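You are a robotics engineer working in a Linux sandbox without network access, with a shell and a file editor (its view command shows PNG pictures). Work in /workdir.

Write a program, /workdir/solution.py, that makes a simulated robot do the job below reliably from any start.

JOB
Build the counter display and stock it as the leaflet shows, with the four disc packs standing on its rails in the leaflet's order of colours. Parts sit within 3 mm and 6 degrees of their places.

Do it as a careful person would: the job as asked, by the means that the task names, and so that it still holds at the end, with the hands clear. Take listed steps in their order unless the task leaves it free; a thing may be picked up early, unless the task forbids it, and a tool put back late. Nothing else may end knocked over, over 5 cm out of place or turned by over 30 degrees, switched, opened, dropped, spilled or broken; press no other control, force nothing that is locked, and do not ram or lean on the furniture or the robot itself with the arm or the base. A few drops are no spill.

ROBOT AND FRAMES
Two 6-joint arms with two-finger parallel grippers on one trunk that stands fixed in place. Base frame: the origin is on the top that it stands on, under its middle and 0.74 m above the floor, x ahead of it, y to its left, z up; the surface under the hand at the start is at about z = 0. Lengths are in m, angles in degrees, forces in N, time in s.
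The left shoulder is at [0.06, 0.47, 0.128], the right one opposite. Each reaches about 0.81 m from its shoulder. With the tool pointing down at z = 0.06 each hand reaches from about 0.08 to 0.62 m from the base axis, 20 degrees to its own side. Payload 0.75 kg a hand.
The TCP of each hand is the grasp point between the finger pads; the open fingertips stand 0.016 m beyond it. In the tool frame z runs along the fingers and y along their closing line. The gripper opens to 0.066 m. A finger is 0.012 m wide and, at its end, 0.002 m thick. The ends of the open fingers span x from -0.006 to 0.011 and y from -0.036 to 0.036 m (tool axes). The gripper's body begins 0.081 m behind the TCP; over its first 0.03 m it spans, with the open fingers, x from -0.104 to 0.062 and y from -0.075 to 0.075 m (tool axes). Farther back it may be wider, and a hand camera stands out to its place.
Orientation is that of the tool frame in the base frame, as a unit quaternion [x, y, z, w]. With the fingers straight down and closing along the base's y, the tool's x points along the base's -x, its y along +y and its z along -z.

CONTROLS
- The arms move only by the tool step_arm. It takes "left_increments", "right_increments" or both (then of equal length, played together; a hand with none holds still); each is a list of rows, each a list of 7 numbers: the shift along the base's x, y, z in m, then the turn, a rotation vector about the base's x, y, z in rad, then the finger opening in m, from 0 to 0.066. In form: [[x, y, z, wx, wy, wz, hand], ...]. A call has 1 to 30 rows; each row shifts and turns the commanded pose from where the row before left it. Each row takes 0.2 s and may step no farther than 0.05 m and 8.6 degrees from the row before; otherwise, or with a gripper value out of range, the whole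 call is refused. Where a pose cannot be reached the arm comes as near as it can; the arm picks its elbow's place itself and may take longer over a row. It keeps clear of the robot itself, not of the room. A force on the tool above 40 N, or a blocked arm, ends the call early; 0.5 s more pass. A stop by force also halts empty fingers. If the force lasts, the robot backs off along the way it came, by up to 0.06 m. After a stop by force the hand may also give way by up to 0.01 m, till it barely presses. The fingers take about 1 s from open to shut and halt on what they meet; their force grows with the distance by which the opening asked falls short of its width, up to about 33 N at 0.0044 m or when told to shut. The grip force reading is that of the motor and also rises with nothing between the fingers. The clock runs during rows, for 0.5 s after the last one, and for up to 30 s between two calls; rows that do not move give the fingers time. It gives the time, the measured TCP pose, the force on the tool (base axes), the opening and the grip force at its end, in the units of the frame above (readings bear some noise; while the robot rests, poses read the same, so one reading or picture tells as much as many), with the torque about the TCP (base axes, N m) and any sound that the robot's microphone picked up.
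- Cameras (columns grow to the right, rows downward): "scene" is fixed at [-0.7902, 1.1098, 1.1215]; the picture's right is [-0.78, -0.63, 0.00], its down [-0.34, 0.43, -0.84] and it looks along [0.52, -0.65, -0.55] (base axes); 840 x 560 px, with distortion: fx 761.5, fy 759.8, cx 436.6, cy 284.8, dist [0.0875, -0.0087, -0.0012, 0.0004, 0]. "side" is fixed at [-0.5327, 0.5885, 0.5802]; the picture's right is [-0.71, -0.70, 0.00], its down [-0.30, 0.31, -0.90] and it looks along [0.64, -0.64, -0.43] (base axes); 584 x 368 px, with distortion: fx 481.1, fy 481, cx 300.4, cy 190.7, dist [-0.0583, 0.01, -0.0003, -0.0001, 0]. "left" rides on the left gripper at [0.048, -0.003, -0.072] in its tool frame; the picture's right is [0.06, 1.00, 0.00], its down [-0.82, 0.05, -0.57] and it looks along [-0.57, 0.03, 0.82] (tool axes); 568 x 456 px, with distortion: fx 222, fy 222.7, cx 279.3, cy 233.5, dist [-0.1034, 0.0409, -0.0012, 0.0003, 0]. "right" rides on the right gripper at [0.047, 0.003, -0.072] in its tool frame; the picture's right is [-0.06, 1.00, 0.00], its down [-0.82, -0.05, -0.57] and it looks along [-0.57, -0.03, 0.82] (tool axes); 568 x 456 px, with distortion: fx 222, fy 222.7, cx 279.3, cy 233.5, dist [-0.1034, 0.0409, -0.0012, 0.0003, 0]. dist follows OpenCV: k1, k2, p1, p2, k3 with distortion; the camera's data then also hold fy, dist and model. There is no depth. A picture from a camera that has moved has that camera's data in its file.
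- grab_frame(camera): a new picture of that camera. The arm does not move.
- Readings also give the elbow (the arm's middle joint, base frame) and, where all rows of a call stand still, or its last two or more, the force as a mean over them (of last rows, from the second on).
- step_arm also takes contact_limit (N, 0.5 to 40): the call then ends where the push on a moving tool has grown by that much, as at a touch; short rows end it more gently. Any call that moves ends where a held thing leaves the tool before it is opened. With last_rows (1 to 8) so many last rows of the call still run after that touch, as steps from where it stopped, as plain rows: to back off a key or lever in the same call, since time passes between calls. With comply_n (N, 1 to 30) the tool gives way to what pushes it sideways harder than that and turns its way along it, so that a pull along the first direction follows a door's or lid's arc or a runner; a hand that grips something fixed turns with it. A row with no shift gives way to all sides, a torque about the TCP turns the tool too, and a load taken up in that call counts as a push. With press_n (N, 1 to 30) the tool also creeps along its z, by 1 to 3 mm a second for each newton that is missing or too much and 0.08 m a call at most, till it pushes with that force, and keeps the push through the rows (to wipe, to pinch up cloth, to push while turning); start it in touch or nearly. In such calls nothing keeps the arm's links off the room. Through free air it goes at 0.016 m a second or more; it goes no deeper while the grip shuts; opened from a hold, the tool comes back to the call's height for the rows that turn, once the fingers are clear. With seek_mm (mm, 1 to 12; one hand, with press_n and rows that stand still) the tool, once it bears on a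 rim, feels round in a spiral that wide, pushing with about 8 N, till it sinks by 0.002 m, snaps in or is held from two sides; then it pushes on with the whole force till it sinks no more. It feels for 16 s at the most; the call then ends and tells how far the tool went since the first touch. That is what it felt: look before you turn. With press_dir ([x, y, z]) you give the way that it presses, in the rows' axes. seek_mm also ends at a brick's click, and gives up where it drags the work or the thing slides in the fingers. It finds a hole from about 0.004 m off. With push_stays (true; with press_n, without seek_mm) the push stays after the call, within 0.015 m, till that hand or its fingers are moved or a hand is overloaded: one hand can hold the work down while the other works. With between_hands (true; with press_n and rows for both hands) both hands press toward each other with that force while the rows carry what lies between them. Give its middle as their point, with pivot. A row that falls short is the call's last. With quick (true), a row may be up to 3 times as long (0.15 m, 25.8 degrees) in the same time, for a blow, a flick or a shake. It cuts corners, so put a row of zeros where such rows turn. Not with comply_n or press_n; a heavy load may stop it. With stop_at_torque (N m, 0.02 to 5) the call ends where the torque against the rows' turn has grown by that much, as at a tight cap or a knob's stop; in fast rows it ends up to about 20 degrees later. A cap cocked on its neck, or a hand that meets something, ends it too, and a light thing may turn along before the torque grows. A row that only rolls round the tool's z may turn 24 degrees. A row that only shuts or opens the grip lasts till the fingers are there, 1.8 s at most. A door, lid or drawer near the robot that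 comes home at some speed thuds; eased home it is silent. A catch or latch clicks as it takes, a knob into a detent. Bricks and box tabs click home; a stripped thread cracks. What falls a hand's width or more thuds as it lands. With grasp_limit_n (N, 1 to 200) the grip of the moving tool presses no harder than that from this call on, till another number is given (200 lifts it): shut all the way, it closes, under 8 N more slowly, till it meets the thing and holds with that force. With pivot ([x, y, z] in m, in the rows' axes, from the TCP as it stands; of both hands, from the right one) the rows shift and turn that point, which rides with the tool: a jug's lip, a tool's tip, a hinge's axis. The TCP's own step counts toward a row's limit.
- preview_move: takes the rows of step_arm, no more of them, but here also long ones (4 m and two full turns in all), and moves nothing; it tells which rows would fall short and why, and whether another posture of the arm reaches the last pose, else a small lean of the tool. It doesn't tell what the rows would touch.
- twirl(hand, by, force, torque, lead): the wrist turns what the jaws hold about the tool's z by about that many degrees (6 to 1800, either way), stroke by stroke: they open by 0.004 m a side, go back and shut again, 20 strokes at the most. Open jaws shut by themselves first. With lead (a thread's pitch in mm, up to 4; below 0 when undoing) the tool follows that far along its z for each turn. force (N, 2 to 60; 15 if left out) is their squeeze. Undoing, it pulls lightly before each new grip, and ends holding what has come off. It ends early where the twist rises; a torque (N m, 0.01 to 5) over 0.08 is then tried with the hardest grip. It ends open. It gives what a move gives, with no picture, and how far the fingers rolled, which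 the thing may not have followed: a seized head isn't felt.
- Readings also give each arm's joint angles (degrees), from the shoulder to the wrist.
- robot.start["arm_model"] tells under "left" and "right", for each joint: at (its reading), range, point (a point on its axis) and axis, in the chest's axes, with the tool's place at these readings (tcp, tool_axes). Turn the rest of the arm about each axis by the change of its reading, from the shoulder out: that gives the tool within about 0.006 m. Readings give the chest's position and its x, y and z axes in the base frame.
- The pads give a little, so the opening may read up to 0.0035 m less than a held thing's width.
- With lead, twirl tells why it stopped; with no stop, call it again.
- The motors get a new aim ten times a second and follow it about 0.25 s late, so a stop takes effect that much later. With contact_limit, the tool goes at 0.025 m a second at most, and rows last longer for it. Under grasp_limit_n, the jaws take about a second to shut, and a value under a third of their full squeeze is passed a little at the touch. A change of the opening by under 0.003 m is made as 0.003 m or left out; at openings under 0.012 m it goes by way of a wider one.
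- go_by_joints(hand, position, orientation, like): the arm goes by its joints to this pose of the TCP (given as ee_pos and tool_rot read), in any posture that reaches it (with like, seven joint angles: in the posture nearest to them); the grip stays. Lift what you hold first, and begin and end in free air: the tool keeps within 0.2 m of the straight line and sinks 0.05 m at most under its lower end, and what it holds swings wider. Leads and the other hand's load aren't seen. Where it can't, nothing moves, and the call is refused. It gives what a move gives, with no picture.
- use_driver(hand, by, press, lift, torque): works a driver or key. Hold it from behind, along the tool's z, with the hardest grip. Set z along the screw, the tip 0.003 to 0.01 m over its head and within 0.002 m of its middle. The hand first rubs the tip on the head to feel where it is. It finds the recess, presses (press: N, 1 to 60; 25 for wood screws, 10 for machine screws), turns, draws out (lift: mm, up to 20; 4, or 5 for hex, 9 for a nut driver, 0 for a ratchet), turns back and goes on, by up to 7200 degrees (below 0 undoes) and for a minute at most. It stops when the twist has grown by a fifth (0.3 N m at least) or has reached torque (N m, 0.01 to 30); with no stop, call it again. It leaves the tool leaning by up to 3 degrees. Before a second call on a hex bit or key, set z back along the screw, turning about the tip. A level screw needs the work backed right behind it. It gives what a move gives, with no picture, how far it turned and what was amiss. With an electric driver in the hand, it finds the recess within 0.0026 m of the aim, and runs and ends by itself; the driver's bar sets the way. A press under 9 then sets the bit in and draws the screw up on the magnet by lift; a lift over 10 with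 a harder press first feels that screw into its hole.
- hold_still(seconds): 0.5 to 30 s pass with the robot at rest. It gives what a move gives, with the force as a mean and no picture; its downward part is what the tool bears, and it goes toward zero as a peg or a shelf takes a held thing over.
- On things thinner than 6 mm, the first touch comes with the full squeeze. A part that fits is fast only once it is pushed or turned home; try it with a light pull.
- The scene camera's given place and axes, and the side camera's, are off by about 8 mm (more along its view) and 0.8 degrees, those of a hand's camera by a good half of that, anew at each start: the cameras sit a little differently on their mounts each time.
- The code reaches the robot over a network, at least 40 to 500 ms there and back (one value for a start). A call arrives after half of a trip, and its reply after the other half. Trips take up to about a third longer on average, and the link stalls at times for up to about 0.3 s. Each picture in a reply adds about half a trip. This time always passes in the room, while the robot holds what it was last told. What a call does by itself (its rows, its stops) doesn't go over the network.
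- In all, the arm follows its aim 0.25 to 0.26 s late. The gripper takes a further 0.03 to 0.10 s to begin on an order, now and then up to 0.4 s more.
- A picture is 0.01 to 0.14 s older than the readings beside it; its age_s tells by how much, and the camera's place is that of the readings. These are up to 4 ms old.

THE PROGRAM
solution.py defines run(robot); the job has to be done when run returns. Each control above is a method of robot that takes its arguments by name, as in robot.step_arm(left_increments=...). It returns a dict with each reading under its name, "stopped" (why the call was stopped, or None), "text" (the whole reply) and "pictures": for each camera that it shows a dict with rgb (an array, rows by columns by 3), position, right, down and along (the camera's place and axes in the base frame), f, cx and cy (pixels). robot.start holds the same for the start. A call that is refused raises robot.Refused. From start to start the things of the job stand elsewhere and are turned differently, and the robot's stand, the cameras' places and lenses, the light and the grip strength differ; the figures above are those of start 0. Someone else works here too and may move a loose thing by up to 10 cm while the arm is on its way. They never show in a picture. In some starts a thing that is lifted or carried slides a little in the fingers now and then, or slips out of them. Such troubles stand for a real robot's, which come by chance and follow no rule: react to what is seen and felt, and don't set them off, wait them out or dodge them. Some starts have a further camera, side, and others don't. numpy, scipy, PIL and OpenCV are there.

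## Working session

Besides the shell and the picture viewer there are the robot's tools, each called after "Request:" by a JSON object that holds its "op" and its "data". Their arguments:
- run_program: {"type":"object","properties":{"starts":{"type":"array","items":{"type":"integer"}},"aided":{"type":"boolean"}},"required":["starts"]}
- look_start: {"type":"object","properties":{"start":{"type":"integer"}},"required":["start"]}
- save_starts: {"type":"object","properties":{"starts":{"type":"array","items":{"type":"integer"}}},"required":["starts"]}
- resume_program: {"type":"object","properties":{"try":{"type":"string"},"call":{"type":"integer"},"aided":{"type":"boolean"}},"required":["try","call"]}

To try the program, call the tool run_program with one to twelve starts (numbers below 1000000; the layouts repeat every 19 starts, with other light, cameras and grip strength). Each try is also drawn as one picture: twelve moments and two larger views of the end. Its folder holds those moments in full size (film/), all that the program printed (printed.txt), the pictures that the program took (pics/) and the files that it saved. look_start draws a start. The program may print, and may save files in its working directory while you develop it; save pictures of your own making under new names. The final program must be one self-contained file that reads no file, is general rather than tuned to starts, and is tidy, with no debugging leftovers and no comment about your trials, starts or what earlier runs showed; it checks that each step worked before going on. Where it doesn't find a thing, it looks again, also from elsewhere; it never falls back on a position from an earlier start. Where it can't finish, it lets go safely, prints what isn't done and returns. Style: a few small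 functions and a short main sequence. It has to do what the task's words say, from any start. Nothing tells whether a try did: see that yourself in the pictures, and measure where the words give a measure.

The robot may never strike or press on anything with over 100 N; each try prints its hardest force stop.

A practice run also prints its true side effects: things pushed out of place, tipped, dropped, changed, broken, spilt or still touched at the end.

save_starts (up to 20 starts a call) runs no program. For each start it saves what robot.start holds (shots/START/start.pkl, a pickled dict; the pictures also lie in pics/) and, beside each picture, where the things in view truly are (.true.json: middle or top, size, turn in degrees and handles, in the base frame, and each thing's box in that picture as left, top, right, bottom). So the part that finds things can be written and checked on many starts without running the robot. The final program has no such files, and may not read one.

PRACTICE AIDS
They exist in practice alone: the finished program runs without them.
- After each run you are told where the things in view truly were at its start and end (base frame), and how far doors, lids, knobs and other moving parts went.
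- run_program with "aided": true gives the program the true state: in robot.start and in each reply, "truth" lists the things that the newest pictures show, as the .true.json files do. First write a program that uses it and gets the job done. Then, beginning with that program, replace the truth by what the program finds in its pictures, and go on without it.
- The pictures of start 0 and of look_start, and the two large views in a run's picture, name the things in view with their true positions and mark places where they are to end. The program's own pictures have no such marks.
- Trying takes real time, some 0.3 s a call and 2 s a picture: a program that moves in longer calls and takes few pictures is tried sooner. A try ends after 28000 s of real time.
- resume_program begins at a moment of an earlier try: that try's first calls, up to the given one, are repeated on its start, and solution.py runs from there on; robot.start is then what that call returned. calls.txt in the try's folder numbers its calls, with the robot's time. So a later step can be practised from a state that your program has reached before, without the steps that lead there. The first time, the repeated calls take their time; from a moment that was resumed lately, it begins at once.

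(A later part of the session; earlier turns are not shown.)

```bash
cd /workdir; sed -n 1,560p solution.py
```

```text
"""Builds the counter display and stocks it with the four disc packs.

The hands' cameras look over the bench. Models of the things are laid on the pictures, first by colour and then by
their edges; the base also serves to calibrate the arms. Each of the leaflet's steps is then planned, carried out while
the other hand's camera watches, and inspected. After any trouble the hands withdraw and look again.

Poses are 4 x 4 matrices in metres. Joint angles are in degrees, and the sizes of shapes in millimetres.
"""
import collections
import contextlib
import functools
import itertools
import math

import cv2
import numpy as np
from numpy.linalg import inv, norm
from scipy.optimize import least_squares
from scipy.spatial import ConvexHull
from scipy.spatial.transform import Rotation

MM = 0.001
DEG = math.pi / 180
RANDOM = np.random.default_rng(0)


class Trouble(Exception):
    """A step did not work; the things that go with this have to be found again."""

    def __init__(self, message, *things):
        super().__init__(message)
        self.things = things


class Missing(Trouble):
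    """A thing is not seen where it was."""

    def __init__(self, thing):
        super().__init__(f"the {thing.name} is not where it was", thing)


# ---------------------------------------------------------------- poses

def pose(rotation=np.eye(3), place=(0, 0, 0)):
    T = np.eye(4)
    T[:3, :3], T[:3, 3] = rotation, place
    return T


def shift(x=0, y=0, z=0):
    """A shift in millimetres."""
    return pose(place=np.array([x, y, z]) * MM)


def turn(axis, degrees):
    """A turn about the x, y or z axis."""
    i, j = {"x": (1, 2), "y": (2, 0), "z": (0, 1)}[axis]
    T = np.eye(4)
    T[i, i] = T[j, j] = math.cos(degrees * DEG)
    T[j, i] = math.sin(degrees * DEG)
    T[i, j] = -T[j, i]
    return T


def carry(T, points):
    """Points given in the frame T, in the frame that T is given in."""
    return points @ T[:3, :3].T + T[:3, 3]


def nudge(v):
    """The pose of a shift and a rotation vector."""
    return pose(Rotation.from_rotvec(v[3:]).as_matrix(), v[:3])


def offset(T):
    """The shift and the rotation vector of a pose."""
    return np.r_[T[:3, 3], Rotation.from_matrix(T[:3, :3]).as_rotvec()]


def spread(*sizes):
    """Uncertainties along and about x, y and z, given in millimetres and degrees."""
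    return np.array(sizes) * ([MM] * 3 + [DEG] * 3)


def unit(v):
    return v / np.maximum(norm(v, axis=-1, keepdims=True), 1e-12)


def cross(u, v):
    """The cross product of vectors in a plane."""
    return u[..., 0] * v[..., 1] - u[..., 1] * v[..., 0]


def heading(T):
    return math.atan2(T[1, 0], T[0, 0]) / DEG


# ---------------------------------------------------------------- shapes

class Prism:
    """An anticlockwise outline with clockwise holes (mm), drawn out along the third of `axes`."""

    def __init__(self, axes, low, high, *loops):
        self.axes = ["xyz".index(a) for a in axes]
        self.low, self.high = low * MM, high * MM
        self.loops = [np.array(loop, float) * MM for loop in loops]
        self.a = np.vstack(self.loops)
        self.b = np.vstack([np.roll(loop, -1, 0) for loop in self.loops])

    def edges(self):
        """Each edge's ends, the normals of its two faces, and whether it only parts facets of a curve."""
        back = np.argsort(self.axes)
        for loop in self.loops:
            ahead = np.roll(loop, -1, 0)
            normals = np.c_[unit(ahead - loop)[:, ::-1] * [1, -1], np.zeros(len(loop))]
            for a, b, n, before in zip(loop, ahead, normals, np.roll(normals, 1, 0)):
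                for z, up in ((self.low, -1.0), (self.high, 1.0)):
                    yield np.array([[*a, z], [*b, z], n, [0, 0, up]])[:, back], False
                yield np.array([[*a, self.low], [*a, self.high], n, before])[:, back], n @ before > 0.85

    def inside(self, flat):
        """Whether points lie within the outline."""
        x, y = flat[:, :1], flat[:, 1:2]
        (ax, ay), (bx, by) = self.a.T, self.b.T
        crossed = ((ay > y) != (by > y)) & (x < ax + (y - ay) * (bx - ax) / (by - ay + 1e-15))
        return crossed.sum(1) % 2 == 1

    def hides(self, points, eye):
        """Whether the line of sight to each point passes through the prism."""
        p, d = points[:, self.axes], (eye - points)[:, self.axes] + 1e-12
        box = np.array([[*self.a.min(0), self.low], [*self.a.max(0), self.high]])
        t = (box[:, None] - p) / d
        t0, t1 = np.maximum(t.min(0).max(1), 0), np.minimum(t.max(0).min(1), 1)
        hidden = t0 < t1
        start = (p + t0[:, None] * d)[hidden, :2] + 1e-7 * unit(d[hidden, :2])
        run = ((t1 - t0)[:, None] * d)[hidden, None, :2]
        side, to = self.b - self.a, self.a - start[:, None]
        det = cross(run, side) + 1e-18
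        along, across = cross(to, side) / det, cross(to, run) / det
        cut = ((along > 0) & (along < 1) & (across >= 0) & (across <= 1)).any(1)
        hidden[hidden] = cut | self.inside(start)
        return hidden

    def distance(self, points):
        """How far points lie outside the prism; below zero inside it."""
        p = points[:, self.axes]
        side, to = self.b - self.a, p[:, None, :2] - self.a
        t = np.clip((to * side).sum(2) / (side * side).sum(1), 0, 1)
        flat = norm(to - t[..., None] * side, axis=2).min(1) * np.where(self.inside(p), -1, 1)
        deep = np.maximum(self.low - p[:, 2], p[:, 2] - self.high)
        return np.hypot(np.maximum(flat, 0), np.maximum(deep, 0)) + np.minimum(np.maximum(flat, deep), 0)


class Shape:
    """Prisms of one colour, with points spaced along their edges."""

    def __init__(self, colour, *prisms, step=2.0):
        self.colour, self.prisms = colour, prisms
        rows = []
        for prism in prisms:
            for (a, b, n1, n2), curved in prism.edges():
                count = max(1, round(norm(b - a) / (step * MM)))
                rows += [[*(a + (b - a) * (i + 0.5) / count), *unit(b - a), *n1, *n2, curved] for i in range(count)]
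        rows = np.array(rows)
        rows = rows[self.distance(rows[:, :3] + 0.2 * MM * (rows[:, 6:9] + rows[:, 9:12])) > 0]
        self.points, self.along, self.n1, self.n2 = np.split(rows[:, :12], 4, 1)
        self.curved = rows[:, 12] > 0
        corners = np.array([edge[0] for prism in prisms for edge, _ in prism.edges()])
        self.low, self.high = corners.min(0), corners.max(0)

    def distance(self, points):
        return np.min([prism.distance(points) for prism in self.prisms], 0)

    def hides(self, points, eye):
        return np.any([prism.hides(points, eye) for prism in self.prisms], 0)


def box(x0, x1, y0, y1):
    return [(x0, y0), (x1, y0), (x1, y1), (x0, y1)]


def arc(x, y, radius, start=0, end=360, step=15):
    return [(x + radius * math.cos(a * DEG), y + radius * math.sin(a * DEG)) for a in np.arange(start, end, step)]


def notch(middle, width, top, bottom):
    """A notch with a flared mouth in an upper edge that runs from right to left."""
    right = [(width / 2 + 1.5, top), (width / 2, top - 3), (width / 2, bottom)]
    return [(middle + x, y) for x, y in mirrored(right)]


def hole(x, y, width, length):
    return box(x - width / 2, x + width / 2, y - length / 2, y + length / 2)[::-1]


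def slab(axes, low, high, x0, x1, y0, y1, *holes):
    return Prism(axes, low, high, box(x0, x1, y0, y1), *holes)


def mirrored(half):
    """A symmetrical outline from its right half."""
    return half + [(-x, y) for x, y in half[::-1]]


# Parts have x along the display's length, y toward its back and z up. The base and the rack have their origin on
# their top, and the sides and the tag have theirs where the tab begins. The tag's slab stands for its labels.
BASE = Shape("walnut", Prism(
    "xyz", -22, 0,
    arc(112, 62, 8, 0, 91, 22.5) + arc(-112, 62, 8, 90, 181, 22.5)
    + arc(-112, -67, 8, 180, 271, 22.5) + arc(112, -67, 8, 270, 361, 22.5),
    hole(-97, 0, 9.6, 60.6), hole(97, 0, 9.6, 60.6), hole(0, -61.7, 16.6, 4.6)), step=3)
SIDE = Shape("beech", Prism(
    "yzx", -4.5, 4.5,
    [(-55, 0), (-30, 0), (-30, -12), (-28, -15), (28, -15), (30, -12), (30, 0), (65, 0), (65, 108), (61, 112)]
    + notch(50, 4.6, 112, 92) + [(39, 112), (35, 108), (35, 39), (28, 32)]
    + notch(14, 10.6, 32, 15) + notch(-34, 10.6, 32, 15) + [(-49, 32), (-55, 26)]))
RAIL = Shape("beech", Prism("yzx", -110, 110, arc(0, 0, 5, step=20)),
             *[Prism("yzx", 41.5 * i - 6.5, 41.5 * i + 6.5, arc(0, 0, 9, step=20)) for i in range(-2, 3)])
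DISC = Shape(None, Prism("yzx", -10, 10, arc(0, 0, 35, step=7.5)))
SIGN = Shape("maroon", Prism("xzy", -2, 2, mirrored(
    [(97 - x, 14 - z) for x, z in notch(0, 9.8, 14, 0)] + [(112.5, 0), (115, 2.5), (115, 57.5), (112.5, 60)])))
TAG = Shape("beech", Prism("xzy", -2, 2, mirrored([(6.5, -15), (8, -12), (8, 0), (22, 0), (22, 24), (20, 26)])),
            slab("xzy", -2.3, 2.3, -20.3, 20.3, 1.7, 24.3), step=1)
RACK = Shape("beech", slab("xyz", -20, 0, -75, 75, -45, 45, hole(-55, 0, 10, 61), hole(0, 0, 10, 61),
                           hole(52, 0, 17, 5)), step=3)
SIGN_REST = Shape("beech", slab("xyz", 0, 16, -60, 60, -25, 25), step=3)
RAIL_REST = Shape("walnut", slab("xyz", 0, 5, -96, 96, -7, 7), *[
    Prism("yzx", x - 4, x + 4, mirrored([(45, 0), (45, 22), (32, 22), (32, 14), (20, 14), (20, 22)]))
    for x in (-100, 100)], step=3)
PACK_REST = Shape("beech", Prism("yzx", -105, 105, mirrored([(34, 0), (34, 13), (23, 13), (23, 4)])), step=4)

# The leaflet, its view from above, in which the packs show as stripes, and the tent that it is part of.
LEAFLET = Shape("white", slab("xzy", 0, 2, -210, 210, 0, 297), step=6)
STRIPES = 151.5 + 15.6 * (np.arange(4) - 1.5)
PLAN = Shape("walnut", slab("xzy", -0.4, -0.3, 106.5, 196.5, 37.5, 92, *[hole(x, 62, 7.5, 26) for x in STRIPES]))
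TENT = Shape("white", Prism("yzx", -210, 210, [(3, 0), (195, 0), (147, 259)]), step=50)

# What else the hands have to keep clear of: the room and the robot itself.
MAST = Shape(None, Prism("xyz", 0, 110, arc(0, 0, 53, step=30)),
             Prism("xzy", -30, 30, [(-30, 110), (30, 110), (-20, 480), (80, 560), (80, 750), (-110, 750)]), step=50)
STAND = Shape(None, Prism("xyz", 0, 18, arc(0, 0, 110, 22.5, 380, 45)), Prism("xyz", 18, 165, arc(0, 0, 72, step=30)),
              slab("xyz", 0, 50, -190, 0, -60, 60), step=50)
WALL = Shape(None, slab("xyz", 0, 800, 720, 800, -900, 900), step=500)
LIMB = Shape(None, slab("xyz", -20, 320, -30, 30, -30, 30), step=100)
UPPER_LIMB = Shape(None, slab("xyz", 0, 330, -75, 25, -45, 45), step=100)
PALM = Shape(None, slab("xyz", -102, -74, -34, 16, -76, 76), slab("xyz", -96, -69, 28, 62, -12, 12),
             slab("xyz", -138, -88, -110, -45, -26, 26), slab("xyz", -215, -102, -40, 28, -30, 30), step=14)
FINGER = Shape(None, *[Prism("yzx", x0, x1, outline) for x0, x1, outline in (
    (-2, 11, [(0, 17), (0.5, 5), (6.5, 5), (2, 17)]), (-9, 14, [(0.5, 5), (2, -12), (14, -12), (6.5, 5)]),
    (-20, 20, [(2, -12), (5, -34), (25, -34), (14, -12)]),
    (-30, 26, [(5, -34), (7, -74), (28, -74), (28, -44), (25, -34)]))], step=8)


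# ---------------------------------------------------------------- pictures

class Thing:
    """A shape at a pose; its carrier is the thing that it stands in and moves with."""

    def __init__(self, name, shape, place, colour=None, carrier=None):
        self.name, self.shape, self.pose = name, shape, place
        self.colour, self.carrier = colour or shape.colour, carrier

    @property
    def middle(self):
        return carry(self.pose, (self.shape.low + self.shape.high) / 2)


def copies(things, motion):
    """Stand-ins for these things as they would lie after a motion."""
    return [Thing(thing.name, thing.shape, motion @ thing.pose) for thing in things]


@functools.lru_cache
def finger_hulls(millimetres):
    """The planes that bound convex pieces of the two fingers at an opening, in the tool frame."""
    pieces = ([(11.5, -1, 17), (0.5, -1, 16), (11.5, 4, 17), (0.5, 4, 16), (23, 5, -40), (23, 24, -40),
               (-28, 6, -48), (-28, 24, -48)],
              [(x, y, z) for x, z in ((22, -39), (28, -46), (28, -56), (20, -64), (-28, -46), (-24, -64))
               for y in (5.5, 36)],
              [(x, y, z) for x in (-22, 21) for y in (5.5, 36) for z in (-60, -81)])
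    return [ConvexHull((np.array(piece) + [0, millimetres / 2, 0]) * [MM, side * MM, MM]).equations
            for piece in pieces for side in (-1, 1)]


class View:
    """What a hand's camera can see at given joint readings."""

    def __init__(self, arm, joints, opening):
        self.arm, self.joints, self.fingers = arm, joints, finger_hulls(round(opening / MM))
        self.focal, self.centre, self.size, self.lens = arm.optics
        self.place()

    def place(self):
        """Takes the camera's pose from the arm's present model."""
        self.tool = self.arm.model.tool(self.joints)
        self.camera = self.tool @ self.arm.model.mount

    def project(self, points):
        """The pixels at which points appear."""
        p = carry(inv(self.camera), points)
        x, y = np.moveaxis(p[..., :2] / np.maximum(p[..., 2:], 1e-3), -1, 0).clip(-3, 3)
        k1, k2, p1, p2, _ = self.lens
        r = x * x + y * y
        gain = 1 + k1 * r + k2 * r * r
        bent = np.stack([x * gain + 2 * p1 * x * y + p2 * (r + 2 * x * x),
                         y * gain + 2 * p2 * x * y + p1 * (r + 2 * y * y)], -1)
        return bent * self.focal + self.centre

    def shows(self, points, things=()):
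        """Whether points are in the picture, and hidden neither by the fingers nor by these things."""
        eye, pixels = self.camera[:3, 3], self.project(points)
        seen = ((pixels > 3) & (pixels < self.size - 4)).all(1) & ((points - eye) @ self.camera[:3, 2] > 0.01)
        for planes in self.fingers:
            rate = (points - eye) @ self.tool[:3, :3] @ planes[:, :3].T
            t = -(planes[:, :3] @ self.arm.model.mount[:3, 3] + planes[:, 3]) / (rate + 1e-15)
            seen &= np.where(rate < 0, t, 0).max(1).clip(0) > np.where(rate >= 0, t, 1).min(1).clip(None, 1)
        for thing in things:
            back = inv(thing.pose)
            if thing.shape is PALM and norm(thing.pose[:3, 3] - self.tool[:3, 3]) < 0.002:
                continue
            start, ends = carry(back, eye), carry(back, points[seen])
            if len(ends) and (np.minimum(start, ends.min(0)) < thing.shape.high).all() \
                    and (np.maximum(start, ends.max(0)) > thing.shape.low).all():
                seen[seen] = ~thing.shape.hides(ends, start)
        return seen

    def silhouette(self, thing):
        """A mask of the pixels that a thing may cover."""
        points = carry(thing.pose, thing.shape.points)
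        points, covered = points[carry(inv(self.camera), points)[:, 2] > 0.01], np.zeros(self.size[::-1], np.uint8)
        if len(points):
            cv2.fillConvexPoly(covered, cv2.convexHull(self.project(points).round().astype(np.int32)), 1)
        return cv2.dilate(covered, np.ones((5, 5))) > 0

    def outline(self, things, others=()):
        """The edge points of these things that the picture shows, and their edges' directions."""
        rows = []
        for thing in things:
            shape = thing.shape
            sight = unit(carry(inv(thing.pose), self.camera[:3, 3]) - shape.points)
            f1, f2 = (sight * shape.n1).sum(1), (sight * shape.n2).sum(1)
            keep = ((f1 * f2 < 0) | (np.minimum(f1, f2) > 0.12) & ~shape.curved)
            keep &= np.abs((sight * shape.along).sum(1)) < 0.95
            lifted = shape.points + 0.3 * MM * unit(shape.n1 + shape.n2)
            keep[keep] = self.shows(carry(thing.pose, lifted[keep]), [*things, *others])
            rows.append(np.c_[carry(thing.pose, shape.points[keep]), shape.along[keep] @ thing.pose[:3, :3].T])
        return np.split(np.vstack(rows), 2, 1)


class Picture(View):
    """A view with the picture that was taken there."""

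    def __init__(self, arm, joints, opening, rgb):
        super().__init__(arm, joints, opening)
        self.rgb = rgb.astype(np.float32)

    def sample(self, pixels):
        return cv2.remap(self.rgb, pixels.astype(np.float32), None, cv2.INTER_CUBIC, borderMode=cv2.BORDER_REPLICATE)

    def edges(self, pixels, normals, reach, count=6):
        """Offsets and strengths of the likeliest edges along each normal."""
        steps = np.arange(-reach - 2, reach + 2.01, 0.5)
        line = pixels[:, None] + steps[:, None] * normals[:, None]
        aside = normals[:, None, ::-1] * [1, -1]
        profile = np.mean([self.sample(line + k * aside) for k in (-1.6, -0.8, 0, 0.8, 1.6)], 0)
        change = profile[:, 3:] - profile[:, :-3]
        grey = change.mean(2, keepdims=True)
        slope = norm(grey + 2 * (change - grey), axis=2)
        left, middle, right = slope[:, :-2], slope[:, 1:-1], slope[:, 2:]
        where = steps[2:-3] + 0.25 + 0.25 * (left - right) / np.minimum(left - 2 * middle + right, -1e-6)
        sharp = np.maximum(middle - cv2.blur(slope, (13, 1))[:, 1:-1] * 0.8, 0) * (middle >= np.maximum(left, right))
        strength = sharp ** 2 / (sharp ** 2 + 30)
        best = np.argsort(-strength, 1)[:, :count]
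        return np.take_along_axis(where, best, 1), np.take_along_axis(strength, best, 1)


def doubt(frame, sizes):
    """The covariance of a small motion about the base's origin, from uncertainties in some frame."""
    R, p = frame[:3, :3], frame[:3, 3]
    lever = np.block([[R, np.cross(p, R.T).T], [np.zeros((3, 3)), R]]) * sizes
    return lever @ lever.T


def edge_terms(picture, things, others, most):
    """Edge points in a picture: their pixels, their normals, and how a small motion moves them along these."""
    points, along = picture.outline(things, others)
    pick = RANDOM.permutation(len(points))[:most]
    points, along = points[pick], along[pick]
    pixels = picture.project(points)
    rates = np.stack([picture.project(points + 1e-5 * e) - pixels for e in np.eye(3)], 2) / 1e-5
    normals = unit(np.einsum("nij,nj->ni", rates, along))[:, ::-1] * [1, -1]
    pull = np.einsum("ni,nij->nj", normals, rates)
    return pixels, normals, np.c_[pull, np.cross(points, pull)]


def snap(rates, where, strength, steps, before, widths, share):
    """Draws trial steps toward the edges within ever narrower widths; returns them and how firmly each is held."""
    for width in widths:
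        miss = where - (steps @ rates.T)[..., None]
        near = strength * np.exp(-0.5 * (miss / width) ** 2)
        near *= share / (near.sum(2, keepdims=True) + 0.2) / width ** 2
        firmness = (rates.T * near.sum(2)[:, None]) @ rates + np.eye(6)
        pull = (near * miss).sum(2) @ rates - steps - before
        steps = steps + np.linalg.solve(firmness, pull[..., None])[..., 0]
    return steps, firmness


def align(pictures, things, covariance, others=(), tries=60):
    """The rigid motion that lays these things' edges on those in the pictures, their match, and its covariance."""
    values, vectors = np.linalg.eigh(covariance)
    root = vectors * np.sqrt(values.clip(1e-14))
    state, motion, match, sure = np.zeros(6), np.eye(4), 0.0, covariance
    for scatter, starts, most in ((1.0, tries, 300), (0.3, tries // 2, 450), (0.0, 1, 1500), (0.0, 1, 1500)):
        moved = copies(things, motion)
        terms = [(p, *edge_terms(p, moved, others, most // len(pictures))) for p in pictures]
        rates = np.vstack([np.zeros((0, 6))] + [term[3] for term in terms]) @ root
        if len(rates) < 12:
            return motion, 0.0, covariance
        reach = min(3 + 2.5 * scatter * np.percentile(norm(rates, axis=1), 90), 60)
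        where, strength = np.hstack([p.edges(pixels, normals, reach) for p, pixels, normals, _ in terms if len(pixels)])
        steps = scatter * RANDOM.normal(size=(starts, 6)) * np.linspace(0, 1.5, starts)[:, None] ** 0.5
        widths = np.geomspace(max(reach / 8, 1.0), 1.0 if scatter else 0.6, 8)
        steps, firmness = snap(rates, where, strength, steps, state, widths, min(1.0, 60 * len(pictures) / len(rates)))
        miss = where - (steps @ rates.T)[..., None]
        matches = (strength * np.exp(-0.5 * (miss / (1.2 if scatter else 0.8)) ** 2)).max(2).mean(1)
        best = np.argmax(matches - 0.003 * ((steps + state) ** 2).sum(1))
        state, match, sure = state + steps[best], matches[best], root @ inv(firmness[best]) @ root.T
        step, middle = root @ steps[best], moved[0].middle
        motion = (pose(place=middle + step[:3] + np.cross(step[3:], middle)) @ nudge(np.r_[0, 0, 0, step[3:]])
                  @ pose(place=-middle) @ motion)
    return motion, match, sure


# ---------------------------------------------------------------- the arms' geometry

UPPER_ARM, FOREARM, HAND = 305.94, 300.0, 200.0
JOINT_LIMITS = np.array([(-170, 170), (-88, 78), (16, 160), (-170, 170), (8, 122), (-170, 170)])
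# How far the camera's mount, the shoulder and the joints' zeros are likely to be off.
ERROR_SIZES = np.r_[spread(5, 5, 8, 0.5, 0.5, 0.5), spread(5, 5, 0.3, 0.3, 0.3, 0.3), 2, 1, 1, 3, 2, 1]


def forward(joints):
    """The tool's pose in the shoulder's frame."""
    return (turn("z", joints[0]) @ turn("y", joints[1]) @ shift(z=UPPER_ARM) @ turn("y", joints[2]) @ shift(z=FOREARM)
            @ turn("z", joints[3]) @ turn("y", joints[4]) @ turn("z", joints[5]) @ shift(z=HAND))


def backward(T):
    """The joint angles for a pose in the shoulder's frame; the elbow is straight where it is too far."""
    x, y, z = T[:3, 3] / MM - HAND * T[:3, 2]
    stretch = (x * x + y * y + z * z - UPPER_ARM ** 2 - FOREARM ** 2) / (2 * UPPER_ARM * FOREARM)
    bend = math.acos(min(1, max(-1, stretch)))
    lean = math.atan2(math.hypot(x, y), z) - math.atan2(FOREARM * math.sin(bend), UPPER_ARM + FOREARM * math.cos(bend))
    waist = math.atan2(y, x)
    M = (turn("z", waist / DEG) @ turn("y", (lean + bend) / DEG)).T @ T
    return np.degrees([waist, lean, bend, math.atan2(M[1, 2], M[0, 2]), math.acos(min(1, max(-1, M[2, 2]))),
                       math.atan2(M[2, 1], -M[2, 0])])


def margin(joints):
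    """How far the joints are from the nearest of their limits."""
    return np.minimum(joints - JOINT_LIMITS[:, 0], JOINT_LIMITS[:, 1] - joints).min()


def sag(joints):
    """By how much the aims of the joints must lead them to bear the arm's weight."""
    upper, fore = math.sin(joints[1] * DEG), math.sin((joints[1] + joints[2]) * DEG)
    outward = (turn("z", -joints[0]) @ forward(joints))[0, 2]
    return np.array([0, -0.7 * upper - 0.5 * fore - 0.25 * outward, -0.45 * fore - 0.15 * outward, 0,
                     -0.15 - 0.4 * outward, 0])


def camera_pose(data):
    return pose(Rotation.from_matrix(np.c_[data["right"], data["down"], data["along"]]).as_matrix(), data["position"])


class Model:
    """Where an arm's tool and camera truly are at given joint readings."""

    def __init__(self, shoulder, mount, errors=np.zeros(18)):
        self.mount = mount @ nudge(errors[:6])
        self.stand = shoulder @ nudge(errors[6:12])
        self.zeros = errors[12:]

    def tool(self, joints):
        return self.stand @ forward(joints + self.zeros)

    def joints(self, tool):
        return backward(inv(self.stand) @ tool) - self.zeros


# ---------------------------------------------------------------- moving the arms

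# By how many degrees each joint trails its aim, and the torque (N m) that bends it by one degree.
PLAY = np.array([0.35, 0.65, 0.4, 0.2, 0.2, 0.5])
STIFFNESS = np.array([43, 265, 227, 10.4, 45, 10.4]) * DEG
DOWN = turn("y", 180)
WIDE = 0.066


def grid(x, y, z, step):
    """Points on the surface of a box (mm)."""
    axes = [np.linspace(a, b, math.ceil((b - a) / step) + 1) for a, b in (x, y, z)]
    points = np.array(list(itertools.product(*axes)))
    return points[((points == points.min(0)) | (points == points.max(0))).any(1)] * MM


FINGER_POINTS = np.vstack([grid((x0, x1), (y0, y1), (z, z), 7 if z > -20 else 12) for z, x0, x1, y0, y1 in (
    (17, 0, 10, 0, 2), (10, -3, 11, 0.5, 5), (2, -6, 12, 1, 8), (-8, -10, 14, 2, 12), (-20, -16, 17, 3, 18),
    (-34, -22, 21, 5, 25), (-48, -30, 26, 6, 28), (-62, -30, 22, 7, 28))])
PALM_POINTS = np.vstack([grid((-34, 16), (-76, 76), (-102, -74), 13), grid((28, 62), (-12, 12), (-96, -69), 12),
                         grid((-110, -45), (-26, 26), (-138, -88), 17), grid((-40, 28), (-30, 30), (-215, -120), 24)])
LIMB_POINTS = grid((-30, 30), (-30, 30), (0, 320), 60)


def hand_points(opening):
    """Points on the hand, in the tool frame."""
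    finger = FINGER_POINTS + [0, opening / 2, 0]
    return np.vstack([finger, finger * [1, -1, 1], PALM_POINTS])


def hand_things(tool, opening):
    """The palm and the two fingers as things."""
    finger = tool @ shift(y=opening / 2 / MM)
    return [Thing("hand", PALM, tool), Thing("hand", FINGER, finger),
            Thing("hand", FINGER, finger @ shift(y=-opening / MM) @ np.diag([1, -1, 1, 1]))]


def distance(points, things, most=0.03):
    """The least distance from the points to these things, up to `most`."""
    for thing in things:
        local = carry(inv(thing.pose), points)
        near = local[np.maximum(thing.shape.low - local, local - thing.shape.high).max(1) < max(most, 0.002)]
        if len(near):
            most = min(most, thing.shape.distance(near).min())
    return most


class Arm:
    """An arm with its readings, its model and its load; `grip` is the tool's pose in the frame of the load."""

    def __init__(self, robot, name, y, both):
        self.robot, self.name, self.shoulder, self.both = robot, name, shift(60, y, 128), both
        self.home = np.array([-math.copysign(15, y), -22, 105, 0, 97, 0])
        self.load = self.grip = self.chosen = self.tone = None
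        self.read(robot.start)
        self.aim, self.asked = self.joints, WIDE
        self.trim, self.side, self.force = np.zeros(6), np.zeros(6), np.zeros(3)
        data = robot.start["pictures"][name]
        self.optics = (np.array([data["f"], data["fy"]]), np.array([data["cx"], data["cy"]]),
                       np.array(data["rgb"].shape[1::-1]), data["dist"])
        self.mount = inv(self.shoulder @ forward(self.joints)) @ camera_pose(data)
        self.model = Model(self.shoulder, self.mount)

    def read(self, reply):
        """Takes the joint angles from the pose that a reply gives; the load goes with the tool."""
        reading = pose(Rotation.from_quat(reply[self.name + "_tool_rot"]).as_matrix(), reply[self.name + "_ee_pos"])
        self.joints = backward(inv(self.shoulder) @ reading)
        self.opening, self.posture = reply[self.name + "_opening"], reply[self.name + "_joint angles"]
        if self.load:
```

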